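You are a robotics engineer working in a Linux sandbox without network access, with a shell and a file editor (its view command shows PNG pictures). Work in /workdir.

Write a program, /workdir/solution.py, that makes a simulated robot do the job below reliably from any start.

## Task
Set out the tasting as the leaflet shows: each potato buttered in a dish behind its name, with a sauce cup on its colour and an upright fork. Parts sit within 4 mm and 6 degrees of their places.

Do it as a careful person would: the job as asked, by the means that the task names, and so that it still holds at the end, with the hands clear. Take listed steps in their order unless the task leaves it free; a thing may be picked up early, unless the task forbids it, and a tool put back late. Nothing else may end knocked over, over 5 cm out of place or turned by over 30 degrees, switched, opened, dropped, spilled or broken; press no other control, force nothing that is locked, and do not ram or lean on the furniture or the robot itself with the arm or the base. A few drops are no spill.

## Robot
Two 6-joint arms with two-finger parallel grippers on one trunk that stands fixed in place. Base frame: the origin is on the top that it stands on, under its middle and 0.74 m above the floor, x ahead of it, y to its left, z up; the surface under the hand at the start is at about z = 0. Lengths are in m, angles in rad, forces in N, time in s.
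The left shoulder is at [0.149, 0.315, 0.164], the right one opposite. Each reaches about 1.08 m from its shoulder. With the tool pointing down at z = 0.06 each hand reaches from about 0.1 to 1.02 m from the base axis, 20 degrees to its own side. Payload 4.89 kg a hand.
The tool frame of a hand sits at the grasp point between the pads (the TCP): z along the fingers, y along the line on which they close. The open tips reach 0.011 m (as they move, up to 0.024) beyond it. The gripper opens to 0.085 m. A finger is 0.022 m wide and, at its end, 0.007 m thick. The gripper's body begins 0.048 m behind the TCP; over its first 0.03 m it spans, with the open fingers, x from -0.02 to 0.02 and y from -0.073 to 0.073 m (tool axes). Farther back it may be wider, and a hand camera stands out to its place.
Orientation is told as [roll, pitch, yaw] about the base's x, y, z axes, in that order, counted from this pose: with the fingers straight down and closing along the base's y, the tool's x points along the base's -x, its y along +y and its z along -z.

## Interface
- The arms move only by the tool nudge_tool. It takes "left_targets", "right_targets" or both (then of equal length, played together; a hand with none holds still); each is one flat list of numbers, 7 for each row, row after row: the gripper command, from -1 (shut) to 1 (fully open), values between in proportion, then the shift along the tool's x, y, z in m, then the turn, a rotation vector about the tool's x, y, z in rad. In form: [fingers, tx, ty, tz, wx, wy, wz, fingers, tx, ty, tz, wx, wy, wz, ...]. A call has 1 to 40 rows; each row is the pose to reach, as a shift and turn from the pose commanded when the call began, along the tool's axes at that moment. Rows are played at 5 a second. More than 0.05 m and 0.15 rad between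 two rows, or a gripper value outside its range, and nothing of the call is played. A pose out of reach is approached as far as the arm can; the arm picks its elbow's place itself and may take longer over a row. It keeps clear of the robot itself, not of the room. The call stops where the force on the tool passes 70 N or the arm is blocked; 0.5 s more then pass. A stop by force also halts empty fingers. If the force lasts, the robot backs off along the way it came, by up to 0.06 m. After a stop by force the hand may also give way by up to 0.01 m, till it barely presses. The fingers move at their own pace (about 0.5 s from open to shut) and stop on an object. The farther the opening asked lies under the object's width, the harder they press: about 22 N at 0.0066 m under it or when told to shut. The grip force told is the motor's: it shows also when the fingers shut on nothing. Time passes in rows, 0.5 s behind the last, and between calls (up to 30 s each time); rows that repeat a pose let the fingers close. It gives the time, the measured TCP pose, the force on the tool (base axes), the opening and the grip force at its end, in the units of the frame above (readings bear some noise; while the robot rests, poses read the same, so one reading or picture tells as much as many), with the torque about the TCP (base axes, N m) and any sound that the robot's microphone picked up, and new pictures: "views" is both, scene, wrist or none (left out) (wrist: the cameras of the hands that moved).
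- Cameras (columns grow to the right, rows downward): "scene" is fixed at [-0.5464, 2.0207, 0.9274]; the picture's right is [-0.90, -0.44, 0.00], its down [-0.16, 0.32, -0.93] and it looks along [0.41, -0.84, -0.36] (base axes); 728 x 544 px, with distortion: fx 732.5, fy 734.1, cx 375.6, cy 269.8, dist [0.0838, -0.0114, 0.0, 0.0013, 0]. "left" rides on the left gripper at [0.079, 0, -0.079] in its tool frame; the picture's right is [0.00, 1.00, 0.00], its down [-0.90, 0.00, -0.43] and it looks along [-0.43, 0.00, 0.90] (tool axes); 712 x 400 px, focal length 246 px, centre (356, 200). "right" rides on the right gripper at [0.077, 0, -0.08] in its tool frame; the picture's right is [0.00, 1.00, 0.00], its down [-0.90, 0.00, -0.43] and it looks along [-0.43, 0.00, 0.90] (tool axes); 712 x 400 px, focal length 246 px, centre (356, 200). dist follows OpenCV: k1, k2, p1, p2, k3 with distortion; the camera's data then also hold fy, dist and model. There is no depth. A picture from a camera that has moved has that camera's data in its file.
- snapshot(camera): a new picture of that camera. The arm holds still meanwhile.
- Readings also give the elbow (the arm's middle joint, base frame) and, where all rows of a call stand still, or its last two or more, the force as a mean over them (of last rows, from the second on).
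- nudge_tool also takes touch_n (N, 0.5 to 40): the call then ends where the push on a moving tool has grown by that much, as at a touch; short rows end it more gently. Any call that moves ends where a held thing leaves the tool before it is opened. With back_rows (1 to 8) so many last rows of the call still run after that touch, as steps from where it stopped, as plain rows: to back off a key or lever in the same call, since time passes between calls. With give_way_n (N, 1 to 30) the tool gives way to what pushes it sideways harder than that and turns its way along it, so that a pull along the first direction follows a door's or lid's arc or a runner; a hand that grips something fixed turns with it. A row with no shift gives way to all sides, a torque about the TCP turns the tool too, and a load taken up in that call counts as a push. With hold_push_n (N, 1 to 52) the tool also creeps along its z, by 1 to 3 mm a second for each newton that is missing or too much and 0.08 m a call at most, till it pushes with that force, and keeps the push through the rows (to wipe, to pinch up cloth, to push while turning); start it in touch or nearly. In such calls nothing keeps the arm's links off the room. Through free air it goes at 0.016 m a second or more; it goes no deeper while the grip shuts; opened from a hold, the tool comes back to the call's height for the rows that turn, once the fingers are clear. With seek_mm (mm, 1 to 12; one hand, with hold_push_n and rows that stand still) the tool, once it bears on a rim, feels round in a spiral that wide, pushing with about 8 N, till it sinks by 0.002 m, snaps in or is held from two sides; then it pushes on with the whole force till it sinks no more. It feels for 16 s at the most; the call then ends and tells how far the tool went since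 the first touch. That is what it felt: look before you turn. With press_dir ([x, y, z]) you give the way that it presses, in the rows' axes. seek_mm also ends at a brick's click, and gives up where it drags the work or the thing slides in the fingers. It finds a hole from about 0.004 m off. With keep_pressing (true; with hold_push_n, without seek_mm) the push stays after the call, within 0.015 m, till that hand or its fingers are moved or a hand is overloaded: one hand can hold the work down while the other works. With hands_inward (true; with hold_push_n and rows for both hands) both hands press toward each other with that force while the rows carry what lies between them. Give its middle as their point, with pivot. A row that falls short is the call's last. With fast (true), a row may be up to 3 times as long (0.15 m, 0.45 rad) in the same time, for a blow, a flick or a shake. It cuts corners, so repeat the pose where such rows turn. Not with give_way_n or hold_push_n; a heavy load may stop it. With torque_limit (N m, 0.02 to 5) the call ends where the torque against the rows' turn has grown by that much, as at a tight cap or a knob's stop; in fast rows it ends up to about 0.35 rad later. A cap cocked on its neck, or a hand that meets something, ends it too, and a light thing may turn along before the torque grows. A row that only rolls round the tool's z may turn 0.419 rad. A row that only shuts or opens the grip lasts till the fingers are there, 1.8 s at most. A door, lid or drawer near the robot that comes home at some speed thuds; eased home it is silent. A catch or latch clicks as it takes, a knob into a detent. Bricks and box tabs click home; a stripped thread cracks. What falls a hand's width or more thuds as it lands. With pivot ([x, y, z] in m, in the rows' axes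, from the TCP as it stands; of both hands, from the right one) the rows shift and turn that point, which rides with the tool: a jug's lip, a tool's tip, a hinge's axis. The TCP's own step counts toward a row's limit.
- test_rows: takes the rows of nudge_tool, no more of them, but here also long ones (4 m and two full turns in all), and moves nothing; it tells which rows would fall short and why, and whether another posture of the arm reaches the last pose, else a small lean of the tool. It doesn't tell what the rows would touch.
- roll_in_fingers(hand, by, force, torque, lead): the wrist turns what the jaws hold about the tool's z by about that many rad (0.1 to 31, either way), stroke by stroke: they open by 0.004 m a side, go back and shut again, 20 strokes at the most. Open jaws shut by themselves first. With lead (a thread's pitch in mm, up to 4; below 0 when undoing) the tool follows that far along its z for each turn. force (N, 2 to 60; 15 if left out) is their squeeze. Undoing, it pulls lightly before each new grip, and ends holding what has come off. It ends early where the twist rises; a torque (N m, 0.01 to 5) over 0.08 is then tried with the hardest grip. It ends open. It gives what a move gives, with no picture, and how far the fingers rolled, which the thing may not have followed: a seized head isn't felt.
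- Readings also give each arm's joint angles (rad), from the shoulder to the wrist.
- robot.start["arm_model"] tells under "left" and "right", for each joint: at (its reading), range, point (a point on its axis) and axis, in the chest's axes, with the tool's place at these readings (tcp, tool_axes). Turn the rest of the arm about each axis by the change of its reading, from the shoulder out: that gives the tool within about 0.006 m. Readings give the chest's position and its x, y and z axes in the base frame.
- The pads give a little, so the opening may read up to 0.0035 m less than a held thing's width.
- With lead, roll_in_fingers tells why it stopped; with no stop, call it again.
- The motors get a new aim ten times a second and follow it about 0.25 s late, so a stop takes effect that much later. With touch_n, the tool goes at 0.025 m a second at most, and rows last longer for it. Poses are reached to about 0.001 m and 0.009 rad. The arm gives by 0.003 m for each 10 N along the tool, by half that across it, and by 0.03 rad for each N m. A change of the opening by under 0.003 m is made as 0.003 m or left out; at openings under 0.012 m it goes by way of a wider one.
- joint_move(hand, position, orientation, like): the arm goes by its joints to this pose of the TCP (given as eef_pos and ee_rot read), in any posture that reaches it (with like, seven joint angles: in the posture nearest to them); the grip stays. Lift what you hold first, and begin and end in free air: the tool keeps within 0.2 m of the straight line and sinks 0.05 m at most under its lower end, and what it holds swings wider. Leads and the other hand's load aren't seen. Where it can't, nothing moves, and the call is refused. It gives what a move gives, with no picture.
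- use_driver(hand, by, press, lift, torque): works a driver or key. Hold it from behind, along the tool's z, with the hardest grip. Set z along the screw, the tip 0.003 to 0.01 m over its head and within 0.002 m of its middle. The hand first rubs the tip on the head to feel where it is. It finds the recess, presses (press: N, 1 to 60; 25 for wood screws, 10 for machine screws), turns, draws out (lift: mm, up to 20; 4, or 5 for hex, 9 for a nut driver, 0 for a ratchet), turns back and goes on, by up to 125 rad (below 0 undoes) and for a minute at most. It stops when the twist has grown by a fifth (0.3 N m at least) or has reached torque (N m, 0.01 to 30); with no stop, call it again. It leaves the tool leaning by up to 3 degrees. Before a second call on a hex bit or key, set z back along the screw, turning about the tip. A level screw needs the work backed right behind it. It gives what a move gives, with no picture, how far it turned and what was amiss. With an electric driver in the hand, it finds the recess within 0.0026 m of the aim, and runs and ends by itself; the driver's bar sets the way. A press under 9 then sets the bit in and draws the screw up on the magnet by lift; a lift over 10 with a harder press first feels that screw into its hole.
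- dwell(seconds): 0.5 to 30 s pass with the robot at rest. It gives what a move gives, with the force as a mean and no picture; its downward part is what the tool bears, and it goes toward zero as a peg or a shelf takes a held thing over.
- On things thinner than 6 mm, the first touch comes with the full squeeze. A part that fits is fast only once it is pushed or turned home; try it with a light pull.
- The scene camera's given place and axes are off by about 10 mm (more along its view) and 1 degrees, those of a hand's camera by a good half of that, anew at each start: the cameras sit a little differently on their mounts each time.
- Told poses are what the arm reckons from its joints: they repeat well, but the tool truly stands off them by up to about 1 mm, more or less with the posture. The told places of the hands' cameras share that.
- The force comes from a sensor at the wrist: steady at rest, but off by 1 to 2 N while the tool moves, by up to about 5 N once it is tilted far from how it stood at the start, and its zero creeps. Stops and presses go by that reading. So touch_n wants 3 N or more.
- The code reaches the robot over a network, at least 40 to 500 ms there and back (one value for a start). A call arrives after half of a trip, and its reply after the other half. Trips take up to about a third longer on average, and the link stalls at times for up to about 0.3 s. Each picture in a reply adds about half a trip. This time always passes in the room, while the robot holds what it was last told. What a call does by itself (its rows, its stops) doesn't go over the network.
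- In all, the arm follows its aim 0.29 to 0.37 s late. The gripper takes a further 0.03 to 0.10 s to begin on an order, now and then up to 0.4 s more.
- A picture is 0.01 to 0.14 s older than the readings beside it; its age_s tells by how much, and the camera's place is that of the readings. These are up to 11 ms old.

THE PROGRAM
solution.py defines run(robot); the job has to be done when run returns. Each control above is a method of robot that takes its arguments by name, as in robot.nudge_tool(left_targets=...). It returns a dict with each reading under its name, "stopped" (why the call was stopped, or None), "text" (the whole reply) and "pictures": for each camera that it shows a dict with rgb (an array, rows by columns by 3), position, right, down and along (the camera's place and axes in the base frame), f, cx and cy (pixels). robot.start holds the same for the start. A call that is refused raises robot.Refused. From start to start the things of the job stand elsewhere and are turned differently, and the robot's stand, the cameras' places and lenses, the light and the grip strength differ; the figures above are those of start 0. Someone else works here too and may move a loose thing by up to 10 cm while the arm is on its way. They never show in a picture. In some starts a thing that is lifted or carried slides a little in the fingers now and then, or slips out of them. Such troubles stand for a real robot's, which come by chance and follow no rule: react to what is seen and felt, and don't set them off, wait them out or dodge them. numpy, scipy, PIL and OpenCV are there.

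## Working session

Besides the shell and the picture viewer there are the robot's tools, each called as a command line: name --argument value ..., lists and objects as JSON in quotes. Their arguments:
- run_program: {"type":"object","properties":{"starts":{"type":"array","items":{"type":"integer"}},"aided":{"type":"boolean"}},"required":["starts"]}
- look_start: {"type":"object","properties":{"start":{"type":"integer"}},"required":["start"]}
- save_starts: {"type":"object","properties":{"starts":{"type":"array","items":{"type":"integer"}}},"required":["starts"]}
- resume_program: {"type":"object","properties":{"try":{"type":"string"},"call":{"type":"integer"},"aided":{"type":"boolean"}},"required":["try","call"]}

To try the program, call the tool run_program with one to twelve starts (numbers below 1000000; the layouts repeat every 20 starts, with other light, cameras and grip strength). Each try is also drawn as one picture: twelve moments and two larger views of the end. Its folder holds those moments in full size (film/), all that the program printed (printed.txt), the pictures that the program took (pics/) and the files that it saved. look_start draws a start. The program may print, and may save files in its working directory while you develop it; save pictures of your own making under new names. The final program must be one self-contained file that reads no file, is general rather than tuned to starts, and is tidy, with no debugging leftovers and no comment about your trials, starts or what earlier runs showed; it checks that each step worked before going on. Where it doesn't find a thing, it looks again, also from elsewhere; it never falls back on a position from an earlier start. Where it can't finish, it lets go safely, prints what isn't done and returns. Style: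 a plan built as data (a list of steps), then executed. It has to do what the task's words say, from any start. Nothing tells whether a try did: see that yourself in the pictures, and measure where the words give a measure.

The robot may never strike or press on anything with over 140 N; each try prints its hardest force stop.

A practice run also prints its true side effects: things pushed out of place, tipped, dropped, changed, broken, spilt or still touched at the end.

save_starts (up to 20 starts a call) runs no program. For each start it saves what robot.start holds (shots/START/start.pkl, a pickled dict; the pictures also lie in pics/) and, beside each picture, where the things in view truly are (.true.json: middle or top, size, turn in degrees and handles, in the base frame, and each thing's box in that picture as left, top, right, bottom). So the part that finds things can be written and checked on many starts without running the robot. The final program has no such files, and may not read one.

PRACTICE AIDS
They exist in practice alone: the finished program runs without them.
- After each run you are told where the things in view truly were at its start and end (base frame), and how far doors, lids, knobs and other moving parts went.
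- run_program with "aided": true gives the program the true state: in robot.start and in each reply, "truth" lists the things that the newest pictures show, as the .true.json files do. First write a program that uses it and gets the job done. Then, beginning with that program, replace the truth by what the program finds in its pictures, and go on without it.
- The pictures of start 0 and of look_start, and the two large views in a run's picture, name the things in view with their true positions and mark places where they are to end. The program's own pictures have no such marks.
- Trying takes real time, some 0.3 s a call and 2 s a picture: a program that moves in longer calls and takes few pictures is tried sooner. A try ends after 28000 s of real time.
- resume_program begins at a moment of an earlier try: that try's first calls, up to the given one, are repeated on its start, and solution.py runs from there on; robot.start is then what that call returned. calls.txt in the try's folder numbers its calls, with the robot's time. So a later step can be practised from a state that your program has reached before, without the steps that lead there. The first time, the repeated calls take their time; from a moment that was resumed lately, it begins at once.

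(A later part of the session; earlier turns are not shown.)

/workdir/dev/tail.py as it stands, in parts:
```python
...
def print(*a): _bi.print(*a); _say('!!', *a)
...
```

```bash
cd /workdir && ls -la --time-style=full-iso runs/009_start5/v000.png runs/009_start5/views.pkl runs/009_start10/v000.png runs/009_start10/views.pkl | awk '{print $7,$9}'; grep -v "^   #\|view " runs/009_start5/out.txt | cut -c1-190 | sed -n 1,150p
```

```text
14:02:56.749649915 runs/009_start10/v000.png
14:45:26.392562447 runs/009_start10/views.pkl
14:02:56.756469260 runs/009_start5/v000.png
14:27:37.344523375 runs/009_start5/views.pkl
== calibrating the right camera
  board [352.2  12.7   0. ] yaw 1.6 lean 0.0 [([0.353, 0.013, 0.012], -89.0)]
== surveying the right pan
  cand the russet potato 3.4s 0.93@44,-29 0.72@44,-30 0.35@38,-14
  cand the red potato 0.6s 0.97@32,-29 0.70@33,-29 0.70@32,-29 0.67@32,-29 0.66@32,-29 0.65@32,-29 0.62@32,-29
  cand the gold potato 1.1s 0.93@43,-37
  cand the purple potato 0.5s 0.93@32,-37
  cand the yellow butter cube 1.6s 0.90@39,-45 0.90@28,-45 0.90@34,-45 0.79@45,-46 0.40@44,-28
  cand the brown fork 1.2s 0.74@23,-28 0.73@23,-28 0.65@22,-41 0.64@22,-41 0.64@22,-36 0.64@22,-32 0.51@23,-28
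  found the russet potato [ 437.  -292.8    4. ] yaw 1.1 lean 0.0 | err [-0.   0.2  0.5] 0.1 tilt 0
  found the red potato [ 324.9 -287.3    4.1] yaw -6.0 lean 0.0 | err [-0.1 -0.3  0.6] -0.0 tilt 0
  found the gold potato [ 432.8 -374.6    3.9] yaw 0.9 lean 0.0 | err [-0.2  0.4  0.4] 1.9 tilt 0
  found the purple potato [ 320.3 -369.2    3.3] yaw -7.0 lean 0.0 
  found the yellow butter cube [ 392.  -453.5    4.2] yaw -1.5 lean 0.0 | err [-0.   0.5 -0.6] 0.5 tilt 0
  found the yellow butter cube [ 280.1 -448.3    3.8] yaw 0.0 lean 0.0 | err [ 0.1 -0.3 -0.9] 0.0 tilt 0
  found the yellow butter cube [ 336.1 -450.8    4. ] yaw -6.3 lean 0.0 | err [ 0.1  0.2 -0.7] 0.7 tilt 0
  found the yellow butter cube [ 448.2 -456.7    3.9] yaw 1.8 lean 0.0 | err [56.2 -2.7 -0.9] 3.8 tilt 0
  found the brown fork [ 225.5 -276.7    7.6] yaw 6.1 lean 0.0 | err [-0.5 -0.7 -0.4] 9.1 tilt 0
  found the brown fork [ 219.5 -408.1    7.5] yaw -2.0 lean 0.0 | err [ -1.5 -44.1  -0.5] 1.0 tilt 0
  found the brown fork [ 221.2 -364.4    7.8] yaw -2.7 lean 0.0 | err [ 0.2 -0.4 -0.2] 0.3 tilt 0
  found the brown fork [ 223.  -320.4    8.1] yaw 2.6 lean 0.0 | err [ 0.  -0.4  0.1] 5.6 tilt 0
== calibrating the left camera
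  board [352.8  13.    0. ] yaw 1.5 lean 0.0 [([0.353, 0.013, 0.012], -89.0)]
== surveying the left pan
  cand the white dish 4.2s 0.87@26,37 0.87@40,37 0.84@26,28 0.83@26,28 0.80@26,37 0.78@40,28 0.76@40,28 0.71@27,37 0.71@40,37 0.69@26,29 0.68@40,29 0.67@41,28 0.65@27,37 0.64@26,28 0.61@41,3
  cand the pink sauce cup 0.3s 0.95@37,45 0.60@37,45 0.57@37,45
  cand the green sauce cup 0.3s 0.92@22,45
  cand the white sauce cup 1.2s 0.87@44,45 0.58@22,45 0.56@29,45 0.49@29,45 0.46@36,45 0.46@30,45 0.44@23,45 0.43@29,36 0.39@22,45 0.39@23,45 0.39@37,45 0.38@29,36 0.37@37,45
  cand the orange sauce cup 1.2s 0.94@30,45 0.64@29,45
  found the white dish [263.4 371.2   4.2] yaw -2.9 lean 0.0 | err [ 0.4 -0.8 -0.6] 0.1 tilt 0
  found the white dish [399.  372.1   4.1] yaw 2.2 lean 0.0 | err [-0.  90.1 -0.7] 3.2 tilt 0
  found the white dish [263.3 282.1   3.7] yaw 2.4 lean 0.0 | err [ 0.3  0.1 -1.1] 0.4 tilt 0
  found the white dish [402.6 282.4   4.3] yaw -0.4 lean 0.0 | err [ 3.6  0.4 -0.5] 0.6 tilt 0
  found the pink sauce cup [367.1 451.9   4.4] yaw 0.1 lean 0.0 
  found the green sauce cup [223.  451.6   4.3] yaw 1.3 lean 0.0 | err [ 0.  -0.4  0.2] 1.3 tilt 0
  found the white sauce cup [439.1 452.    4.4] yaw -0.9 lean 0.0 | err [0.1 0.  0.3] -0.9 tilt 0
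  found the orange sauce cup [295.1 451.7   4.2] yaw 0.4 lean 0.0 | err [ 0.1 -0.3  0.1] 0.4 tilt 0
== setting out the dish at PURPLE
  grasp left cost 0.00 tilt 0.15 side -0 spin 0 open 0.0736 0.1s
  track the white dish ok [0.93, 0.93] moved [-3.8 -0.1  0. ]  | err [-0.2  0.3 -0.5] 0.0 tilt 0
  track the white dish ok [0.89, 0.89] moved [-0.3 -0.1  0. ]  | err [-0.5  0.2 -0.5] 0.4 tilt 0
  hold unmoved 0.82 [0.98, 0.98, 0.88] slid [-0.5  0.1 -0. ] [-0.   0.5 -0. ] | err [-0.5  0.6  0.5] 0.5 tilt 1
  boardfit n 92 0.99 [-0.6 -0.1]
  track the white dish ok [0.96, 0.96] moved [0.4 0.4 0. ] SEAT 0.6mm 0.0deg | err [-0.5  0.1 -0.8] 0.5 tilt 0
== setting out the dish at GOLD
  grasp left cost 0.01 tilt 0.15 side -0 spin 0 open 0.0736 0.1s
  track the white dish ok [0.9, 0.9] moved [-0.2  0.2  0. ]  | err [ 0.   0.3 -1.1] -0.2 tilt 0
  track the white dish ok [0.82, 0.82] moved [-0.3 -0.4  0. ]  | err [-0.3 -0.1 -1.1] -1.0 tilt 0
  hold unmoved 0.50 [0.95, 0.92, 0.69] slid [-1.1  0.1  0.6] [0.2 0.7 0.8] | err [-0.4  0.4  0.9] 0.2 tilt 1
  boardfit n 103 0.99 [-0.1  0. ]
  track the white dish ok [0.94, 0.94] moved [0.4 0.2 0. ] SEAT 0.4mm 0.2deg | err [-0.7  0.8 -0.8] 0.7 tilt 0
== setting out the dish at RED
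  grasp left cost 0.01 tilt 0.15 side -0 spin 0 open 0.0736 0.1s
  track the white dish ok [0.96, 0.96] moved [-0.   0.1  0. ]  | err [135.9   0.3  -0.7] 5.0 tilt 0
  track the white dish ok [0.87, 0.87] moved [-0.4 -0.2  0. ]  | err [135.6   0.   -0.7] 5.4 tilt 0
  hold unmoved 0.82 [0.98, 0.9, 0.81] slid [-0.4  0.3  0.5] [ 0.   0.4 -0. ] | err [-5.3 84.9 24.7] 0.3 tilt 0
  boardfit n 101 0.98 [-0.1  0. ]
  track the white dish ok [0.93, 0.93] moved [0.4 0.  0. ] SEAT 0.4mm 0.2deg | err [-2.9 84.6 -0.8] 0.7 tilt 0
== setting out the dish at RUSSET
  grasp left cost 0.17 tilt 0.30 side -0 spin 0 open 0.0736 0.1s
  track the white dish ok [0.95, 0.95] moved [-0.4  1.   0. ]  | err [ 0.   0.1 -0.6] 0.1 tilt 0
  track the white dish ok [0.88, 0.88] moved [-0.4 -0.2  0. ]  | err [-0.4 -0.  -0.6] -0.1 tilt 0
  hold unmoved 0.88 [0.98, 0.91, 0.75] slid [ 0. -0.  0.] [ 0. -0.  0.] | err [-0.4 -0.2  0.6] 0.3 tilt 0
  boardfit n 71 0.99 [ 0.1 -0.1]
  track the white dish ok [0.91, 0.91] moved [ 0.9 -0.2  0. ] SEAT 0.9mm 0.5deg | err [-0.7  0.4 -0.8] 0.0 tilt 0
== setting out the potato at RUSSET
  grasp right cost 0.01 tilt 0.15 side -0 spin 0 open 0.0594 0.2s
  track the russet potato LOST [0.01, 0.07] moved [0. 0. 0.]  | err [28.  22.2  0.5] -0.9 tilt 0
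!! setting out the potato at RUSSET: the russet potato is not where it was
  track the white dish ok [0.83, 0.83, 0.83, 0.83] moved [-0.7 -0.6  0. ] SEAT 0.3mm 0.3deg | err [-1.1 -0.5 -0.8] 0.8 tilt 0
  track the gold potato ok [0.94, 0.94, 0.94, 0.94] moved [ 0. -0.  0.]  | err [-0.1  0.4  0.4] 2.0 tilt 0
  track the yellow butter cube ok [0.88, 0.88, 0.88, 0.88] moved [ 0.1 -0.3  0. ]  | err [ 0.   0.2 -0.6] -0.3 tilt 0
  track the yellow butter cube ok [0.91, 0.91, 0.91, 0.91] moved [ 0.  -0.2  0. ]  | err [ 0.2 -0.1 -0.7] 0.4 tilt 0
  track the yellow butter cube ok [0.89, 0.89, 0.89, 0.89] moved [ 0.1 -0.1  0. ]  | err [56.3 -2.8 -0.9] 5.2 tilt 0
  cand the russet potato 12.3s 0.93@41,-31 0.52@42,-32 0.42@56,-7 0.40@56,-10 0.40@57,-10 0.38@56,-9 0.38@57,-10 0.37@44,-9 0.36@57,-11
  found the russet potato [ 409.4 -314.9    3.7] yaw 1.5 lean 2.9 | err [-0.1 -0.6  0.2] -0.5 tilt 0
  grasp right cost 0.28 tilt -0.00 side -0 spin 0 open 0.0594 0.1s
  track the russet potato ok [0.93, 0.93] moved [-0.1  0.5  0. ]  | err [-0.2 -0.2  0.2] -0.2 tilt 0
!! setting out the potato at RUSSET: the hand met something on its way down to the russet potato
  track the white dish ok [0.8, 0.8, 0.8, 0.8] moved [-0.  -0.1  0. ] SEAT 0.4mm 0.4deg | err [-1.2 -0.6 -0.8] 0.9 tilt 0
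  track the red potato ok [0.96, 0.96, 0.96, 0.96] moved [ 0.2 -0.2  0. ]  | err [ 0.2 -0.5  0.6] -0.1 tilt 0
  track the gold potato ok [0.94, 0.94, 0.94, 0.94] moved [ 0.3 -0.3  0. ]  | err [-0.8  0.   0.4] 1.7 tilt 0
  track the purple potato ok [0.89, 0.89, 0.89, 0.89] moved [ 0.1 -0.2  0. ]  
  track the yellow butter cube ok [0.87, 0.87, 0.87, 0.87] moved [0.  0.1 0. ]  | err [ 0.1  0.3 -0.6] -0.3 tilt 0
  track the yellow butter cube ok [0.88, 0.88, 0.88, 0.88] moved [ 0.2 -0.2  0. ]  | err [ 0.3 -0.4 -0.9] 0.2 tilt 0
  track the yellow butter cube ok [0.89, 0.89, 0.89, 0.89] moved [ 0. -0.  0.]  | err [ 0.2 -0.1 -0.7] 0.5 tilt 0
  track the yellow butter cube ok [0.89, 0.89, 0.89, 0.89] moved [0.1 0.1 0. ]  | err [56.4 -2.7 -0.9] 5.0 tilt 0
  cand the russet potato 12.1s 0.94@41,-32 0.48@58,-14 0.46@58,-14 0.40@28,-21 0.39@30,-21 0.37@30,-21
  found the russet potato [ 409.4 -315.7    3.7] yaw 1.4 lean 1.6 | err [-0.  -0.7  0.2] -0.6 tilt 0
  grasp right cost 0.01 tilt 0.15 side -0 spin 0 open 0.0594 0.0s
  track the russet potato ok [0.94, 0.94] moved [-0.1  0.4  0. ]  | err [-0.2 -0.3  0.2] -0.5 tilt 0
  track the russet potato ok [0.89, 0.89] moved [-0.4 -0.1  0. ]  | err [-0.5 -0.4  0.2] -0.2 tilt 0
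  hold unmoved 0.66 [0.86, 0.87, 0.59] slid [ 2.3 -0.2 -2.9] [ 0.  -4.4  0.2] | err [-0.2  0.4 -3. ] -0.0 tilt 2
  boardfit n 98 0.97 [-0.5 -0.3]
  track the russet potato ok [0.88, 0.88] moved [-1.7 -0.7  0. ] SEAT 1.9mm 0.3deg | err [-0.2 -0.1  0. ] -0.8 tilt 0
== setting out the potato at RED
  grasp right cost 0.03 tilt 0.15 side -0 spin 0 open 0.0594 0.1s
  track the red potato ok [0.94, 0.94] moved [-0.3  0.5  0. ]  | err [-0.1  0.   0.6] 0.1 tilt 0
  track the red potato ok [0.76, 0.76] moved [-0.2  0.2  0. ]  | err [-0.3  0.2  0.6] 0.7 tilt 0
  hold unmoved 0.74 [0.91, 0.91, 0.67] slid [ 2.1 -0.1 -2.6] [-0.  -4.2 -0.1] | err [-0.2 -0.1 -2.2] 0.5 tilt 1
  boardfit n 107 0.97 [-0.5  0.1]
  track the red potato ok [0.85, 0.85] moved [-1.1 -0.8  0. ] SEAT 1.4mm 0.2deg | err [-0.4 -0.2  0. ] -0.7 tilt 0
== setting out the potato at GOLD
  grasp right cost 0.00 tilt 0.15 side -0 spin 0 open 0.0594 0.1s
  track the gold potato ok [0.9, 0.9] moved [-0.1 -0.8  0. ]  | err [-0.9  0.3  0.4] 1.4 tilt 0
  track the gold potato ok [0.78, 0.78] moved [-0.5  0.3  0. ]  | err [-1.4  0.6  0.4] 2.2 tilt 0
  hold unmoved 0.46 [0.79, 0.65, 0.65] slid [ 3.7 -0.6 -1.7] [-0.  -8.1 -0.3] | err [-0.9 -0.2 -1.9] 3.0 tilt 0
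  boardfit n 106 0.98 [-0.8 -0.1]
  track the gold potato ok [0.83, 0.83] moved [-1.4  0.2  0. ] SEAT 1.4mm 1.9deg | err [-0.5  0.8  0. ] 2.6 tilt 0
== setting out the potato at PURPLE
  grasp right cost 0.04 tilt 0.15 side -0 spin 0 open 0.0594 0.1s
  track the purple potato ok [0.89, 0.89] moved [-0.4  0.3  0. ]  
  track the purple potato ok [0.83, 0.83] moved [-0.2  0.2  0. ]  
  hold unmoved 0.58 [0.76, 0.76, 0.58] slid [ 2.3 -0.3 -3.3] [ 0.  -4.4  0.2] 
  boardfit n 106 0.98 [-1.1 -0.1]
  track the purple potato ok [0.77, 0.77] moved [-0.9  0.3  0. ] SEAT 0.9mm 0.1deg 
== setting out the butter cube at RUSSET
  grasp right cost 0.03 tilt 0.15 side -0 spin 0 open 0.0328 0.1s
  track the yellow butter cube ok [0.87, 0.87] moved [-0.4  0.5  0. ]  | err [-0.2  0.3 -0.7] 0.6 tilt 0
  track the yellow butter cube ok [0.87, 0.87] moved [-0.1 -0.1  0. ]  | err [-0.3  0.2 -0.7] -0.1 tilt 0
  hold unmoved 0.68 [0.82, 0.81, 0.35] slid [ 0.  0. -0.] [ 0. -0. -0.] | err [-1.1  0.6  0.4] -0.3 tilt 0
  boardfit n 134 0.96 [-0.3 -0.3]
  track the yellow butter cube ok [0.88, 0.88] moved [ 0.7 -1.   0. ] SEAT 1.2mm 0.5deg | err [-0.8 -0.4 -0.8] -0.0 tilt 0
== setting out the butter cube at RED
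  grasp right cost 0.00 tilt 0.15 side -0 spin 0 open 0.0328 0.2s
  track the yellow butter cube ok [0.89, 0.89] moved [-0.5  0.5  0. ]  | err [-0.1  0.1 -0.9] -0.1 tilt 0
  track the yellow butter cube ok [0.86, 0.86] moved [-0.1 -0.1  0. ]  | err [-0.2  0.  -0.9] 0.6 tilt 0
  hold unmoved 0.81 [0.83, 0.82, 0.37] slid [-0.  0.  0.] [-0.  0. -0.] | err [-0.4  0.4 -0.8] -0.1 tilt 1
  boardfit n 147 0.97 [-0.7 -0.1]
  track the yellow butter cube ok [0.91, 0.91] moved [0.5 0.  0. ] SEAT 0.5mm 0.6deg | err [-0.8  0.6 -0.8] -0.1 tilt 0
== setting out the butter cube at GOLD
  grasp right cost 0.01 tilt 0.15 side -0 spin 0 open 0.0328 0.1s
  track the yellow butter cube ok [0.91, 0.91] moved [-0.4  0.   0. ]  | err [-0.4  0.3 -0.6] 0.5 tilt 0
  track the yellow butter cube ok [0.88, 0.88] moved [-0.2 -0.   0. ]  | err [-0.6  0.3 -0.6] 0.0 tilt 0
  hold unmoved 0.63 [0.79, 0.79, 0.35] slid [0.5 0.  0.4] [ 0.  -1.6  0.1] | err [-0.7  0.2  0.1] -0.5 tilt 1
  boardfit n 153 0.98 [-0.7  0.1]
  track the yellow butter cube ok [0.86, 0.86] moved [0.1 0.5 0. ] SEAT 0.5mm 0.4deg | err [-1.   0.1 -0.8] 0.1 tilt 0
== setting out the butter cube at PURPLE
  grasp right cost 0.02 tilt 0.15 side -0 spin 0 open 0.0328 0.1s
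  track the yellow butter cube ok [0.9, 0.9] moved [-0.5  0.4  0. ]  | err [  67.8 -428.3  -49.9] 1.3 tilt 0
  track the yellow butter cube ok [0.87, 0.87] moved [-0.3 -0.1  0. ]  | err [  67.6 -428.4  -49.9] 1.5 tilt 0
  hold unmoved 0.12 [0.77, 0.35, 0.3] slid [ 1. -0.  1.] [-0.  -1.2  0.1] | err [  3.  -84.2  25.6] 0.4 tilt 0
  boardfit n 138 0.98 [-0.8 -0.2]
  track the yellow butter cube ok [0.92, 0.92] moved [0.1 0.  0. ] SEAT 0.1mm 0.3deg | err [  1.2 -84.3  -0.8] 0.9 tilt 0
== setting out the sauce cup at PURPLE
  grasp left cost 0.00 tilt 0.15 side -0 spin 0 open 0.0563 0.2s
  track the pink sauce cup ok [0.85, 0.85] moved [0.1 0.3 0. ]  
  track the pink sauce cup ok [0.81, 0.81] moved [-0.3 -0.3  0. ]  
  hold unmoved 0.69 [0.91, 0.73, 0.73] slid [-0.1  0.2  1.1] [-0.  -0.3 -0. ] 
  boardfit n 42 0.97 [-0.4  0.5]
```

```bash
cd /workdir && grep -A24 -m1 "== setting out the potato at RUSSET" runs/009_start10/out.txt | cut -c1-190; echo; grep -A22 -m1 "== setting out the potato at RED" runs/009_start5/out.txt | cut -c1-190
```

```text
== setting out the potato at RUSSET
   #91 t209.3 l n21 [359.5 679.6 279.9] [-0.004, 0.002, -0.002] ask 85.0 op 85.1/0.0 F[-0.3, -0.1, 0.2] 
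  grasp right cost 0.02 tilt 0.15 side -0 spin 0 open 0.0594 0.2s
   #93 t213.2 r n12 [ 418.4 -268.4  101.6] [-0.002, 0.15, -0.059] ask 59.4 op 59.1/0.1 F[-1.1, 0.2, 0.0] 
  view 32
  track the russet potato ok [0.95, 0.95] moved [ 0.3 -0.2  0. ]  | err [1.1 0.4 0.3] 0.0 tilt 0
   #95 t218.7 r n20 [ 419.  -268.9   42.1] [-0.002, 0.15, -0.068] ask 59.4 op 59.1/0.0 F[-0.5, -0.1, 0.1] 
  view 33
  track the russet potato ok [0.92, 0.92] moved [-0.1  0.1  0. ]  | err [1.  0.4 0.3] 0.2 tilt 0
   #97 t220.5 r n2 [ 419.  -268.9   42.2] [-0.002, 0.15, -0.068] ask 59.4 op 59.1/0.1 F[-0.4, 0.2, 0.2] 
   #98 t221.8 r n1 [ 419.1 -269.    42.1] [0.007, 0.154, -0.068] ask 47.4 op 47.2/0.1 F[-0.7, 0.1, 0.1] 
   #99 t222.9 r n1 [ 419.1 -269.1   42.2] [0.007, 0.154, -0.068] ask 43.4 op 43.2/0.8 F[-0.3, 0.0, 0.5] 
   #100 t224.7 r n1 [ 419.  -269.1   42.2] [0.005, 0.154, -0.068] ask 40.3 op 39.9/0.1 F[-0.4, 0.2, 0.0] stopped in row 1 (right hand): the held thing left the tool; the commanded pose is no
   #101 t226.0 r n1 [ 419.  -269.1   42.2] [0.005, 0.154, -0.068] ask 49.4 op 50.2/0.1 F[-0.4, 0.1, 0.0] 
   #102 t227.9 r n5 [ 418.7 -269.   102.4] [0.005, 0.154, -0.068] ask 49.4 op 50.2/0.0 F[-0.5, 0.2, -0.4] 
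!! setting out the potato at RUSSET: the fingers got no hold of the russet potato
   #103 t230.2 r n7 [ 417.8 -339.   188.9] [0.002, -0.002, -0.004] ask 85.0 op 84.8/0.0 F[-0.6, 0.2, -0.3] 
  view 34
   #105 t232.8 r n6 [ 465.5 -267.9  180.6] [0.0, 0.299, 0.003] ask 85.0 op 84.8/0.0 F[-0.9, 0.2, 0.2] 
  view 35
   #107 t235.3 r n6 [ 416.7 -198.9  189.2] [-0.002, -0.002, 0.002] ask 85.0 op 84.8/0.1 F[-0.5, 0.2, 0.0] 
  view 36
  track the white dish ok [0.8, 0.8, 0.8, 0.8] moved [0.3 0.  0. ] SEAT 1.0mm 0.0deg | err [-0.4 -0.4 -0.8] 0.5 tilt 0
  track the white dish ok [0.86, 0.86, 0.86, 0.86] moved [0.5 0.2 0. ] SEAT 1.0mm 0.1deg | err [-0.2  0.4 -0.8] 0.4 tilt 0
  track the red potato ok [0.97, 0.97, 0.97, 0.97] moved [ 0.5 -0.4  0. ]  | err [0.9 0.3 0.3] 0.2 tilt 0

== setting out the potato at RED
  grasp right cost 0.03 tilt 0.15 side -0 spin 0 open 0.0594 0.1s
   #130 t267.0 r n14 [ 327.5 -287.2  103.1] [0.0, 0.146, -0.108] ask 59.4 op 59.5/0.1 F[0.5, -0.1, 0.1] 
  view 44
  track the red potato ok [0.94, 0.94] moved [-0.3  0.5  0. ]  | err [-0.1  0.   0.6] 0.1 tilt 0
   #132 t272.2 r n21 [ 328.4 -287.3   42. ] [-0.004, 0.152, -0.1] ask 59.4 op 59.5/0.0 F[0.7, 0.1, -0.6] 
  view 45
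  track the red potato ok [0.76, 0.76] moved [-0.2  0.2  0. ]  | err [-0.3  0.2  0.6] 0.7 tilt 0
   #134 t273.5 r n2 [ 327.4 -287.6   42.2] [0.007, 0.149, -0.098] ask 59.4 op 59.5/0.1 F[0.5, 0.0, -0.3] 
   #135 t274.6 r n1 [ 327.4 -287.6   42.2] [0.007, 0.149, -0.098] ask 47.4 op 47.6/0.1 F[0.3, -0.1, -0.7] 
   #136 t275.6 r n1 [ 327.4 -287.6   42.2] [0.007, 0.149, -0.098] ask 43.4 op 43.9/0.6 F[0.2, 0.2, -0.3] 
   #137 t276.5 r n1 [ 327.5 -287.6   42.5] [0.009, 0.15, -0.098] ask 40.3 op 42.4/6.8 F[0.3, 0.1, 0.4] 
   #138 t282.4 r n26 [377.7  56.1  86.1] [-0.005, 0.15, 0.028] ask 40.3 op 42.4/6.7 F[0.1, -0.2, -1.7] 
  view 46
  hold unmoved 0.74 [0.91, 0.91, 0.67] slid [ 2.1 -0.1 -2.6] [-0.  -4.2 -0.1] | err [-0.2 -0.1 -2.2] 0.5 tilt 1
  boardfit n 107 0.97 [-0.5  0.1]
   #140 t283.6 r n2 [380.9  55.8  79.1] [0.0, 0.225, 0.028] ask 40.3 op 42.4/6.6 F[0.4, -0.4, -1.2] 
   #141 t287.3 r n15 [380.2  55.8  65.9] [0.002, 0.225, 0.03] ask 40.3 op 42.4/6.9 F[0.7, 0.1, -1.3] 
   #142 t288.3 r n1 [380.2  55.8  65.9] [0.002, 0.225, 0.03] ask 49.4 op 49.7/0.0 F[0.7, -0.1, -0.2] 
   #143 t290.0 r n5 [379.7  56.1 125.7] [0.002, 0.225, 0.03] ask 49.4 op 49.7/0.0 F[0.5, 0.2, -1.1] 
  view 47
  track the red potato ok [0.85, 0.85] moved [-1.1 -0.8  0. ] SEAT 1.4mm 0.2deg | err [-0.4 -0.2  0. ] -0.7 tilt 0
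== setting out the potato at GOLD
```

```bash
cd /workdir && cat > dev/grips.py <<'E'
import re,sys
for f in sys.argv[1:]:
    print(f); cur=[];title=''
    def flush():
        global cur
        if len(cur)>1: print('  ',title[15:].replace('the ','')[:24].ljust(24),' '.join(cur))
        cur=[]
    for l in open(f+'/out.txt'):
        m=re.search(r' n1 .*ask (\S+) op (\S+) F\[.*?\] ?(.*)',l)
        if m: cur.append(f"{m[1]}>{m[2]}{'!' if m[3].strip() else ''}")
        else: flush()
        if l.startswith('=='): title=l.strip()
E
python dev/grips.py runs/009_start5 runs/009_start10 | cut -c1-260 | head -48; for r in 006_start2 007_start2; do grep -v " to \[" runs/$r/out.txt | cut -c1-420 | head -30; done
```

```text
runs/009_start5
   potato at RUSSET         47.4>47.2/0.0 43.4>43.2/1.1 40.3>42.0/5.3
   potato at RED            47.4>47.6/0.1 43.4>43.9/0.6 40.3>42.4/6.8
   potato at GOLD           47.4>47.6/0.1 43.4>43.6/0.1 46.9>46.8/0.0 42.9>42.8/0.1 46.4>46.8/0.0 42.4>42.8/0.2 45.9>45.6/0.1 41.9>42.4/1.7 38.8>40.8/8.3
   potato at PURPLE         47.4>47.2/0.1 43.4>43.6/0.1 46.9>47.6/0.0 42.9>43.6/0.1 46.4>46.4/0.0 42.4>43.2/1.1 39.3>41.6/7.5
   butter cube at RUSSET    20.8>21.2/0.1 16.8>17.2/0.1 20.3>20.0/0.2 16.3>16.8/1.4 13.2>16.0/10.2
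   butter cube at RED       20.8>20.4/0.0 16.8>16.8/1.0 13.7>16.0/9.4
   butter cube at GOLD      20.8>20.4/0.1 16.8>16.8/0.8 13.7>16.0/9.6
   butter cube at PURPLE    20.8>20.4/0.1 16.8>16.8/1.3 13.7>16.0/9.3
   sauce cup at PURPLE      44.3>44.5/0.0 40.3>40.8/0.5 37.2>40.0/8.5
   sauce cup at GOLD        44.3>43.9/0.1 40.3>40.8/1.7 37.2>40.0/8.5
   sauce cup at RED         44.3>43.9/0.2 40.3>40.8/1.5 37.2>40.0/8.7
   sauce cup at RUSSET      44.3>44.9/0.1 40.3>40.8/0.0 43.8>43.9/0.1 39.8>40.8/1.2 36.7>40.0/11.4
runs/009_start10
   potato at RUSSET         47.4>47.2/0.1 43.4>43.2/0.8 40.3>39.9/0.1! 49.4>50.2/0.1
   potato at RUSSET         47.4>47.9/0.1 43.4>43.9/0.0 46.9>46.9/0.0 42.9>42.9/0.0 46.4>46.9/0.0 42.4>42.9/0.0 45.9>45.9/0.1 41.9>41.9/0.2 45.4>45.9/0.0 41.4>41.9/0.1 44.9>44.9/0.1 40.9>40.9/0.1 49.4>50.2/0.0
   potato at RUSSET         47.4>47.9/0.1 43.4>43.9/0.1 46.9>46.9/0.1 42.9>42.9/0.2 46.4>46.9/0.1 42.4>42.9/0.0 45.9>45.9/0.1 41.9>41.9/0.1 45.4>45.9/0.0 41.4>41.9/0.0 44.9>44.9/0.1 40.9>40.9/0.0 49.4>50.2/0.1
   potato at RUSSET         47.4>47.9/0.1 43.4>43.9/0.0 46.9>46.9/0.0 42.9>42.9/0.1 46.4>46.9/0.0 42.4>42.9/0.0 45.9>45.9/0.1 41.9>41.9/0.0 45.4>45.9/0.1 41.4>41.9/0.1 44.9>44.9/0.1 40.9>40.9/0.1 49.4>50.2/0.0
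   potato at RUSSET         47.4>47.9/0.0 43.4>43.9/0.1 46.9>46.9/0.0 42.9>42.9/0.0 46.4>46.9/0.2 42.4>42.9/0.0 45.9>45.9/0.1 41.9>41.9/0.1 45.4>45.9/0.1 41.4>41.9/0.0 44.9>44.9/0.1 40.9>40.9/0.1 49.4>50.2/0.0
   potato at RUSSET         47.4>47.9/0.0 43.4>43.9/0.1 46.9>46.9/0.0 42.9>42.9/0.0 46.4>46.9/0.0 42.4>42.9/0.0 45.9>45.9/0.1 41.9>41.9/0.1 45.4>45.9/0.0 41.4>41.9/0.0 44.9>44.9/0.1 40.9>40.9/0.1 49.4>50.2/0.1
   potato at RED            47.4>47.9/0.1 43.4>43.9/0.0 46.9>47.2/0.0 42.9>43.6/1.0 39.8>40.3/0.1! 49.4>49.2/0.0
   potato at RED            47.4>47.2/0.0 43.4>43.2/0.0 46.9>47.2/0.1 42.9>43.2/0.0 46.4>46.5/0.0 42.4>42.2/0.0 45.9>46.5/0.2 41.9>42.2/0.0 45.4>45.2/0.0 41.4>41.3/0.1 44.9>45.2/0.1 40.9>41.3/0.1 49.4>49.2/0.0
   potato at RED            47.4>47.2/0.0 43.4>43.2/0.0 46.9>47.2/0.2 42.9>43.2/0.1 46.4>46.5/0.1 42.4>42.2/0.1 45.9>46.5/0.0 41.9>42.2/0.1 45.4>45.2/0.0 41.4>41.3/0.0 44.9>45.2/0.1 40.9>41.3/0.2 49.4>49.2/0.1
   potato at RED            47.4>47.2/0.1 43.4>43.2/0.0 46.9>47.2/0.1 42.9>43.2/0.0 46.4>46.5/0.1 42.4>42.2/0.2 45.9>46.5/0.1 41.9>42.2/0.1 45.4>45.2/0.1 41.4>41.3/0.1 44.9>45.2/0.1 40.9>41.3/0.0 49.4>49.2/0.1
   potato at RED            47.4>47.2/0.1 43.4>43.2/0.1 46.9>47.2/0.1 42.9>43.2/0.0 46.4>46.5/0.0 42.4>42.2/0.1 45.9>46.5/0.0 41.9>42.2/0.1 45.4>45.2/0.1 41.4>41.3/0.1 44.9>45.2/0.0 40.9>41.3/0.1 49.4>49.2/0.2
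   potato at RED            47.4>47.2/0.0 43.4>43.2/0.1 46.9>47.2/0.1 42.9>43.2/0.0 46.4>46.5/0.1 42.4>42.2/0.1 45.9>46.5/0.1 41.9>42.2/0.0 45.4>45.2/0.1 41.4>41.3/0.1 44.9>45.2/0.1 40.9>41.3/0.1 49.4>49.2/0.0
   potato at GOLD           47.4>47.2/0.1 43.4>43.2/0.0 46.9>47.2/0.1 42.9>43.2/0.1 46.4>46.5/0.1 42.4>42.2/0.8 39.3>41.9/0.1! 49.4>50.2/0.0
   potato at GOLD           47.4>47.9/0.1 43.4>43.9/0.1 46.9>47.2/0.0 42.9>43.2/0.2 46.4>45.9/0.1 42.4>41.9/0.1 45.9>45.9/0.0 41.9>41.9/0.0 45.4>45.2/0.0 41.4>41.3/0.1 44.9>45.2/0.1 40.9>41.3/0.1 49.4>49.2/0.1
   potato at GOLD           47.4>47.9/0.1 43.4>43.2/0.0 46.9>47.2/0.1 42.9>43.2/0.1 46.4>45.9/0.0 42.4>41.9/0.1 45.9>45.9/0.1 41.9>41.9/0.1 45.4>45.2/0.1 41.4>41.3/0.0 44.9>45.2/0.0 40.9>41.3/0.1 49.4>49.2/0.2
   potato at GOLD           47.4>47.2/0.1 43.4>43.2/0.0 46.9>47.2/0.1 42.9>43.2/0.2 46.4>45.9/0.1 42.4>41.9/0.0 45.9>45.9/0.0 41.9>41.9/0.0 45.4>45.2/0.2 41.4>41.3/0.1 44.9>45.2/0.2 40.9>41.3/0.1 49.4>49.2/0.0
   potato at GOLD           47.4>47.2/0.1 43.4>43.2/0.1 46.9>47.2/0.0 42.9>43.2/0.0 46.4>45.9/0.1 42.4>41.9/0.1 45.9>45.9/0.1 41.9>41.9/0.1 45.4>45.2/0.1 41.4>41.3/0.1 44.9>45.2/0.0 40.9>41.3/0.0 49.4>49.2/0.0
   potato at GOLD           47.4>47.2/0.0 43.4>43.2/0.0 46.9>47.2/0.0 42.9>43.2/0.1 46.4>45.9/0.0 42.4>41.9/0.1 45.9>45.9/0.0 41.9>41.9/0.2 45.4>45.2/0.1 41.4>41.3/0.1 44.9>45.2/0.1 40.9>41.3/0.1 49.4>49.2/0.0
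   potato at PURPLE         47.4>47.2/0.0 43.4>43.2/0.3 46.9>47.2/0.0 42.9>43.2/0.1 46.4>45.9/0.0 42.4>42.9/1.2 39.3>41.3/0.1! 49.4>49.2/0.0
   potato at PURPLE         47.4>47.2/0.1 43.4>43.2/0.0 46.9>47.2/0.1 42.9>43.2/0.0 46.4>46.5/0.1 42.4>42.2/0.0 45.9>46.5/0.2 41.9>42.2/0.0 45.4>45.2/0.1 41.4>41.3/0.0 44.9>45.2/0.0 40.9>41.3/0.0 49.4>49.2/0.0
   potato at PURPLE         47.4>47.2/0.0 43.4>43.2/0.0 46.9>47.2/0.0 42.9>43.2/0.0 46.4>46.5/0.0 42.4>42.2/0.0 45.9>46.5/0.1 41.9>42.2/0.2 45.4>45.2/0.1 41.4>41.3/0.0 44.9>45.2/0.0 40.9>41.3/0.0 49.4>49.2/0.1
   potato at PURPLE         47.4>47.2/0.2 43.4>43.2/0.1 46.9>47.2/0.1 42.9>43.2/0.1 46.4>46.5/0.1 42.4>42.2/0.0 45.9>46.5/0.0 41.9>42.2/0.1 45.4>45.2/0.0 41.4>41.3/0.1 44.9>45.2/0.1 40.9>41.3/0.0 49.4>49.2/0.0
   potato at PURPLE         47.4>47.2/0.0 43.4>43.2/0.1 46.9>47.2/0.1 42.9>43.2/0.2 46.4>46.5/0.1 42.4>42.2/0.1 45.9>46.5/0.1 41.9>42.2/0.0 45.4>45.2/0.1 41.4>41.3/0.4 38.3>38.3/0.2 49.4>49.5/0.1
   potato at PURPLE         47.4>47.2/0.1 43.4>43.2/0.0 46.9>47.2/0.0 42.9>43.2/0.0 46.4>46.5/0.1 42.4>42.2/0.1 45.9>46.5/0.0 41.9>42.2/0.0 45.4>45.2/0.1 41.4>41.3/0.4 38.3>38.3/0.3 49.4>49.5/0.1
   butter cube at RUSSET    20.8>20.5/0.0 16.8>16.8/0.9 13.7>15.5/11.6
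   butter cube at RED       20.8>20.8/0.0 16.8>16.8/0.9 13.7>14.9/7.7
   butter cube at GOLD      20.8>21.1/0.1 16.8>17.2/0.1 20.3>20.5/0.1 16.3>16.8/1.3 13.2>14.9/7.0
   butter cube at PURPLE    20.8>20.8/0.0 16.8>16.8/0.9 13.7>15.5/9.4
   sauce cup at PURPLE      44.3>44.6/0.0 40.3>40.9/1.0 37.2>39.6/9.4
   sauce cup at GOLD        44.3>44.6/0.0 40.3>40.9/0.1 43.8>43.6/0.0 39.8>40.3/1.5 36.7>39.6/11.2
   sauce cup at RED         44.3>44.6/0.0 40.3>40.9/0.8 37.2>39.6/11.7
   sauce cup at RUSSET      44.3>44.6/0.1 40.3>40.9/0.6 37.2>39.9/9.7
== b0
20->20.0/0.1 16.5->16.8/0.0 | up 16.8/0.1 [([0.017, 0.017, 0.017], [0.004, 0.021])]
20->20.0/0.1 16.5->16.8/0.2 | up 16.8/0.0 [([0.017, 0.017, 0.017], [0.004, 0.021])]
19.5->18.9/0.0 16->16.8/2.1 | up 16.8/2.1 [([0.017, 0.017, 0.017], [0.006, 0.023])]
19.5->19.6/0.0 16->16.4/3.1 | up 16.4/2.6 [([0.017, 0.017, 0.017], [0.006, 0.023])]
19.5->19.2/0.0 16->16.8/0.6 | up 16.8/1.0 [([0.017, 0.017, 0.017], [0.006, 0.023])]
== b1
19->18.9/0.0 15.5->13.7/27.2 | up 15.6/0.1 [([0.017, 0.017, 0.017], [0.004, 0.021])]
19->18.5/0.0 15.5->15.6/0.1 | up 15.6/0.2 [([0.017, 0.017, 0.017], [0.004, 0.021])]
19->18.5/0.1 15.5->15.6/0.1 | up 15.6/0.1 [([0.017, 0.017, 0.017], [0.004, 0.021])]
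19->18.5/0.0 15.5->15.6/0.2 | up 15.6/0.0 [([0.017, 0.017, 0.017], [0.004, 0.021])]
== b2
19.5->19.6/0.1 16->16.4/2.3 | up 16.4/2.3 [([0.017, 0.017, 0.017], [0.006, 0.023])]
19.5->19.2/0.1 16->16.8/0.8 | up 16.8/1.5 [([0.017, 0.017, 0.017], [0.006, 0.023])]
18.5->18.9/0.1 15->16.4/4.6 | up 16.4/4.4 [([0.017, 0.017, 0.017], [0.006, 0.023])]
18.5->19.2/0.0 15->14.8/0.1! | up 14.8/0.0 [([0.017, 0.017, 0.017], [0.004, 0.021])]
18.5->18.9/0.1 15->14.8/0.0 | up 14.8/0.1 [([0.017, 0.017, 0.017], [0.004, 0.021])]
== b3
20->19.6/0.0 16.5->16.8/0.8 16->16.8/0.0 15.5->17.2/0.2! 15->14.4/0.0 | up 14.4/0.1 []
18->18.5/0.0 14.5->14.4/0.1 | up 14.4/0.0 []
18->18.5/0.0 14->14.4/0.0 | up 14.4/0.1 []
== p0
46.5->46.4/0.1 43->43.6/0.2 | up 43.2/0.0 [([0.076, 0.044, 0.035], [0.004, 0.039])]
45.5->45.6/0.1 42->43.2/1.2! | up 43.2/0.8 [([0.076, 0.044, 0.035], [0.006, 0.041])]
45->45.2/0.1 41->40.0/26.5 | up 42.0/2.7 [([0.076, 0.044, 0.035], [0.004, 0.039])]
45->44.9/0.0 41->42.0/2.8 | up 42.0/3.1 [([0.076, 0.044, 0.035], [0.005, 0.04])]
44->43.9/0.0 40->41.6/4.9 | up 41.6/5.0 [([0.076, 0.044, 0.035], [0.005, 0.04])]
== p1
46.5->46.4/0.0 43->43.2/0.0 | up 43.2/0.2 []
45.5->45.2/0.1 42->42.4/0.0 | up 42.4/0.0 []
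free grip-only
16.4/0.1/1.3 16.4/0.0/1.1 16.4/0.0/1.3 16.4/0.1/1.1 16.4/0.1/1.3 16.4/0.1/1.4 16.4/0.0/1.4 16.4/0.1/1.3 16.4/0.1/1.1 16.4/0.1/1.1 16.4/0.0/1.1 16.4/0.0/1.3 16.4/0.0/1.4 16.4/0.1/1.3 16.4/0.1/1.3 16.4/0.0/1.3 16.4/0.1/1.3 16.4/0.0/1.1 16.4/0.0/1.3 16.4/0.1/1.4 16.4/0.1/1.3 16.4/0.1/1.3 16.4/0.1/1.5 16.4/0.0/1.4 16.4/0.0/1.3 
free moving
16.4/0.1/1.1 16.4/0.1/1.8 16.4/0.1/1.8 16.4/0.1/1.8 16.4/0.0/1.8 16.4/0.1/1.8 16.4/0.2/1.8 16.4/0.2/1.8 16.4/0.1/1.7 16.4/0.0/1.7 16.4/0.0/1.8 16.4/0.1/1.8 16.4/0.1/1.8 16.4/0.0/1.8 16.4/0.0/1.8 16.4/0.1/1.8 16.4/0.0/1.1 16.4/0.1/1.1 16.4/0.1/1.1 16.4/0.1/1.7 16.4/0.0/1.8 16.4/0.1/1.8 16.4/0.0/1.1 16.4/0.1/1.1 16.4/0.1/1.7 
dish grip-only
57.6/20.3/1.1 57.6/20.4/1.7 57.6/16.5/1.1 57.6/20.6/1.8 57.6/20.3/1.1 
dish moving
57.6/16.9/1.1 57.6/19.4/1.1 57.6/20.4/1.1 57.6/20.2/1.2 57.6/19.9/1.8 57.6/20.8/1.1 57.6/16.6/1.1 57.6/20.5/1.1 57.6/17.3/1.1 57.6/20.2/1.1 
pot grip-only
42.4/2.8/2.3! 42.4/3.1/1.8 42.4/3.1/1.8 42.4/2.7/1.1 42.4/4.0/1.1 42.4/3.6/1.1 42.4/3.4/1.1 42.4/3.3/1.7 42.4/3.7/1.8 42.4/2.9/1.8 42.4/3.4/1.7 42.4/3.5/1.8 42.4/3.4/1.1 42.4/2.8/1.7 42.4/3.4/1.8 42.4/3.2/1.1 42.4/3.8/1.1 42.4/3.0/1.7 42.4/3.4/1.1 42.4/2.5/1.1 42.4/3.2/1.8 42.4/3.3/1.8 42.4/3.4/1.8 42.4/3.2/1.1 42.4/3.7/1.1 42.4/3.4/1.7 42.0/3.5/1.1 42.0/3.3/1.7 42.0/3.5/1.1 42.0/3.6/1.7 
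pot moving
42.0/3.0/1.2 42.0/3.3/1.8 43.2/0.0/2.1! 41.6/5.5/1.1 42.4/1.8/1.7! 43.2/0.0/1.7! 43.2/0.0/1.7! 41.6/4.1/1.1 42.0/2.2/1.7! 42.0/2.2/1.8 43.2/0.1/1.8! 42.0/2.3/1.7! 41.6/3.0/1.8 42.0/1.7/1.7! 41.6/2.3/1.7 41.6/0.9/1.7! 41.6/1.2/1.8! 42.8/0.1/1.7! 43.2/0.1/1.8! 41.6/0.4/1.7! 39.3/24.0/1.2 41.6/1.4/1.7! 42.8/0.0/1.7! 42.0/0.9/1.7! 42.8/0.1/1.7! 42.8/0.2/1.7! 42.8/0.0/2.0! 41.2/4.8/1.8 42.0/1.5/1.7! 41.6/1.4/1.8 
```

```bash
cd /workdir && cat dev/e5.py; echo; grep -v " to \[" runs/006_start2/out.txt | cut -c1-150 | sed -n '28,80p'; grep -A9 "== potato" runs/005_start2/out.txt | grep -E "==|op 0.0[34]" | cut -c1-200 | sed 's/.*F \[/F [/' | head -30; for r in 008_start1 008_start4; do grep -v " to \[" runs/$r/out.txt | cut -c1-400; done
```

```text
import builtins
_f=open('out.txt','w')
def print(*a): pass
def say(*a,**k): builtins.print(*a,file=_f,flush=True,**k)
def tip(o): return 0.011+np.sqrt(0.057**2-(o/2-0.0055)**2)-0.0434
def run(robot):
    L=Arm(robot,'left'); R=Arm(robot,'right')
    def rows(A,rr,show=True):
        t=A.o['clock']
        o=robot.nudge_tool(**{A.side+'_targets':[v for s,dz in rr for v in (s/85*2-1,0,0,dz/1000,0,0,0)]}); A.take(o)
        A.cp=A.cp+A.cR[:,2]*rr[-1][1]/1000
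        if show: say(f'{A.open*1000:.1f}/{A.gf}/{o["clock"]-t:.1f}{"!" if o["stopped"] else ""}',end=' ')
    def at(A,xy,yaw,z,w,tilt=0):
        Q=rpy(0,tilt,np.radians(yaw)); p=np.array([*xy,z])-Q[:,2]*tip(w)
        A.go(([*A.cp[:2],max(A.cp[2],p[2]+.06)],None),(p+[0,0,.06],Q),opening=w+0.012); A.go((p,Q),step=0.02)
    L.go(([0.42,0.35,0.3],rpy(0,0,0)))
    R.go(([0.42,-0.35,0.3],rpy(0,0,0)))
    say('free grip-only')
    for k in range(25): rows(R,[(20,0)],0); rows(R,[(16,0)])
    say('\nfree moving')
    for k in range(25): rows(R,[(20,-1.5)],0); rows(R,[(16,1.5)])
    at(L,(0.399,0.282),-1,0.011,0.058)
    say('\ndish grip-only')
    for k in range(5): rows(L,[(60,0)],0); rows(L,[(56,0)])
    say('\ndish moving')
    for k in range(5): rows(L,[(60,-1.5)],0); rows(L,[(56,1.5)]); rows(L,[(56,0)])
    at(R,(0.413,-0.283),2,0.016,0.044)
    say('\npot grip-only')
    for k in range(30): rows(R,[(45,0)],0); rows(R,[(41,0)])
    say('\npot moving')
    for k in range(30): rows(R,[(45,0),(45,1)],0); rows(R,[(41,-1)])
    for A in(L,R): A.go((A.cp,None),opening=0.07); A.go((A.cp+[0,0,.1],None))

== p1
46.5->46.4/0.0 43->43.2/0.0 | up 43.2/0.2 []
45.5->45.2/0.1 42->42.4/0.0 | up 42.4/0.0 []
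45->45.2/0.0 41->41.2/0.0 | up 41.2/0.1 []
45->45.2/0.1 41->41.2/0.1 | up 41.2/0.0 []
44->44.5/0.1 40->40.4/0.1 | up 40.4/0.0 []
== p2
46.5->46.4/0.1 43->43.2/0.0 | up 43.2/0.2 [([0.077, 0.044, 0.035], [0.004, 0.039])]
45.5->45.2/0.1 42->42.8/1.2 | up 42.4/0.1 [([0.077, 0.044, 0.035], [0.004, 0.039])]
45->44.9/0.0 41->42.0/3.3 | up 42.0/3.2 [([0.077, 0.044, 0.035], [0.006, 0.041])]
45->44.9/0.0 41->41.6/3.1 | up 41.6/3.0 [([0.077, 0.044, 0.035], [0.006, 0.041])]
44->44.5/0.1 40->40.8/1.5! | up 40.8/1.9 [([0.077, 0.044, 0.035], [0.005, 0.04])]
== c1
43.5->43.2/0.0 40->40.8/0.7 | up 40.8/1.3 [([0.041, 0.041, 0.034], [0.006, 0.04])]
43.5->43.6/0.0 40->40.8/0.2 | up 40.8/0.7 [([0.041, 0.041, 0.034], [0.006, 0.04])]
42.5->42.8/0.0 39->40.4/3.4 | up 40.4/3.7 [([0.041, 0.041, 0.034], [0.006, 0.04])]
42.5->42.8/0.1 39->40.4/3.2 | up 40.4/2.9 [([0.041, 0.041, 0.034], [0.005, 0.04])]
== c3
42->41.6/0.0 38->40.0/5.6 | up 40.0/5.3 []
42->42.4/0.0 38->41.2/0.1 | up 38.4/0.1 []
42->42.4/0.1 38->38.4/0.0 | up 38.4/0.0 []
== c0
43->43.2/0.1 39.5->40.8/2.6 | up 40.8/1.8 [([0.041, 0.041, 0.034], [0.006, 0.04])]
43->43.2/0.0 39.5->40.0/5.7 | up 40.0/5.3 [([0.041, 0.041, 0.034], [0.006, 0.04])]
42->42.0/0.1 37->40.0/8.5 | up 40.0/8.1 [([0.041, 0.041, 0.034], [0.006, 0.04])]
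42->41.6/0.0 37->39.6/9.8 | up 39.6/8.7 [([0.041, 0.041, 0.034], [0.006, 0.04])]
== potato0
F [ 0.1 -0.1 -0.1] op 0.0439 0.1 None
F [-0.1 -0.4  2. ] op 0.0416 3.7 None
F [-0.1 -0.5 -0.2] op 0.0387 21.3 None
F [-0.1 -0.1 -1.2] op 0.0387 21.4 None
F [-0.3 -0.2 -0.7] op 0.0387 22.2 None
F [-0.4  0.1  0.3] op 0.0387 21.0 stopped in row 16 (right hand): the force on the tool changed by as much as was as
== potato1
F [-1.  -0.4  3.5] op 0.042 9.1 None
F [ 0.3 -0.6 -1.2] op 0.042 8.5 None
F [ 0.4  0.  -0.5] op 0.042 8.4 None
F [ 0.3 -0.4  0.8] op 0.042 8.0 stopped in row 15 (right hand): the force on the tool changed by as much as was aske
== potato2
F [ 0.  -0.7  1.1] op 0.042 5.0 None
F [ 0.  -0.2 -1.8] op 0.042 5.3 None
F [ 0.4 -0.4 -0.5] op 0.042 4.7 None
F [0.1 0.5 0.1] op 0.042 5.5 stopped in row 16 (right hand): the force on the tool changed by as much as was aske
== potato3
F [-0.2 -0.9 -0.1] op 0.0408 5.3 None
F [ 0.1 -0.3 -1.8] op 0.0408 5.5 None
F [ 0.2 -0.5 -0.6] op 0.0408 5.2 None
F [-0.6 -0.8 -0.3] op 0.0408 5.2 stopped in row 16 (right hand): the force on the tool changed by as much as was 
cup (40.2, 37.1) 40.8/1.0>40.0/8.1 40.8/1.3>40.0/8.9 41.3/0.1>40.0/7.3 40.8/1.6>40.0/9.5 41.3/0.5>40.0/6.8 40.8/1.6>40.0/10.0 41.3/0.1>40.0/7.4 40.8/1.5>40.0/8.6 40.8/1.7>40.0/9.8 41.3/0.7>40.0/6.9 40.8/1.5>40.0/9.9 41.3/0.3>40.0/6.8 40.8/1.4>40.0/9.1 41.3/0.5>40.0/7.9 40.8/1.5>40.0/9.6 41.3/1.0>40.0/7.3 40.8/1.3>40.0/9.6 41.3/0.7>40.0/6.8
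butter (16.1, 16.1) 16.8/1.9>16.8/1.7 16.8/0.5>16.8/0.7 16.8/2.3>16.8/1.6 16.8/0.8>16.8/0.4 16.4/2.1>16.4/1.6 16.8/0.1>16.8/0.8 16.8/2.0>16.8/2.1 16.8/0.5>16.8/0.3 16.8/1.8>16.8/1.4 16.8/1.0>16.8/1.1 16.8/1.9>16.8/2.2 16.8/1.1>16.8/0.2 16.4/2.0>16.4/2.4 16.8/0.3>16.8/0.6 16.4/2.4>16.4/1.8 16.8/0.8>16.8/1.0 16.4/1.5>16.4/1.9 16.8/1.0>16.8/0.5
cup (39.7, 39.7) 40.4/5.2>40.4/4.8 40.8/1.7>40.8/1.8 40.0/0.0!>40.0/0.1 40.0/0.2>40.0/0.0 40.0/0.1>40.0/0.0 40.0/0.1>40.0/0.0 40.0/0.1>40.0/0.0 40.0/0.1>40.0/0.1 40.0/0.1>40.0/0.0 40.0/0.0>40.0/0.1 40.0/0.0>40.0/0.0 40.0/0.1>40.0/0.0 40.0/0.1>40.0/0.0 40.0/0.0>40.0/0.0 40.0/0.0>40.0/0.0 40.0/0.0>40.0/0.0 40.0/0.1>40.0/0.1 40.0/0.0>40.0/0.1
butter (16.8, 13.7) 16.8/0.9>15.9/9.9 17.2/0.1>15.9/7.9 16.8/1.0>15.9/11.0 17.2/0.0>15.9/8.1 16.8/0.9>15.9/10.0 17.2/0.0>15.9/8.9 16.8/1.2>15.9/8.8 16.8/0.9>15.9/8.8 16.8/1.3>15.9/9.2 16.8/1.0>15.9/9.4 16.8/0.8>15.9/9.3 16.8/0.7>15.9/9.0 16.8/1.0>15.9/8.9 16.8/1.1>15.9/9.2 16.8/0.7>15.9/9.4 16.8/1.0>15.9/8.9 16.8/0.5>15.9/9.3 16.8/0.4>15.9/8.7
cup (40.2, 37.1) 41.3/0.8>40.5/7.8 41.3/1.2>40.5/8.1 41.3/0.5>40.5/8.2 41.3/0.8>40.5/7.8 41.3/0.6>40.5/8.2 41.3/1.0>40.5/7.9 41.3/1.1>40.5/7.3 41.3/1.2>40.5/7.4 41.3/1.2>40.5/7.7 41.3/0.8>40.5/8.0 41.3/1.3>40.5/7.7 41.3/0.7>40.5/7.8 40.8/0.9!>40.5/8.2 41.3/1.3>40.5/6.4 41.3/1.0>40.5/7.8 41.3/1.0>40.5/8.1 41.3/1.3>40.5/7.9 40.8/1.2>40.5/7.9
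butter (16.1, 16.1) 16.7/0.9>16.7/0.6 16.5/1.7>16.5/1.5 16.7/1.1>16.7/0.8 16.7/1.7>16.7/1.4 16.7/0.8>16.7/1.1 16.7/1.6>16.7/1.2 16.7/0.7>16.7/0.2 16.7/1.3>16.7/1.0 16.7/1.1>16.7/0.6 16.7/1.5>16.7/1.6 16.7/1.4>16.7/0.6 16.7/0.9>16.7/1.0 15.9/0.1!>15.9/0.2 15.9/0.1>15.9/0.1 15.9/0.1>15.9/0.0 15.9/0.3>15.9/0.0 15.9/0.1>15.9/0.1 15.9/0.0>15.9/0.1
cup (39.7, 39.7) 40.8/1.5!>40.8/1.8 40.8/1.5>40.8/2.5 40.8/2.6>40.8/2.0 40.8/2.0>40.8/2.4 40.8/2.2>40.8/2.0 40.8/1.9>40.8/1.9 40.8/2.1>40.8/2.3 40.8/1.7>40.8/2.1 40.8/2.0>40.8/2.0 40.8/2.5>40.8/2.6 40.8/2.4>40.8/2.1 40.8/2.0>40.8/2.1 40.8/2.5>40.8/2.5 40.8/2.5>40.8/2.2 40.8/2.3>40.8/2.0 40.8/1.9>40.8/2.1 40.8/2.5>40.8/1.8 40.8/2.6>40.8/2.4
butter (16.8, 13.7) 16.7/0.1>15.9/6.7 16.7/0.7>15.9/6.1 16.7/0.7>15.9/6.4 16.7/0.2>15.9/5.9 16.7/0.4>15.9/5.7 16.7/0.4>15.9/6.2 16.7/0.7>15.9/6.4 16.7/0.8>15.9/6.7 16.7/0.0>15.9/6.0 16.7/0.2>15.9/6.9 16.7/0.7>15.9/5.9 16.7/0.7>15.9/6.7 16.7/0.7>15.9/6.3 16.7/0.1>15.9/5.8 16.7/1.0>15.9/6.3 16.7/0.3>15.9/5.9 16.7/0.6>15.9/6.3 16.7/0.4>15.9/6.0
```

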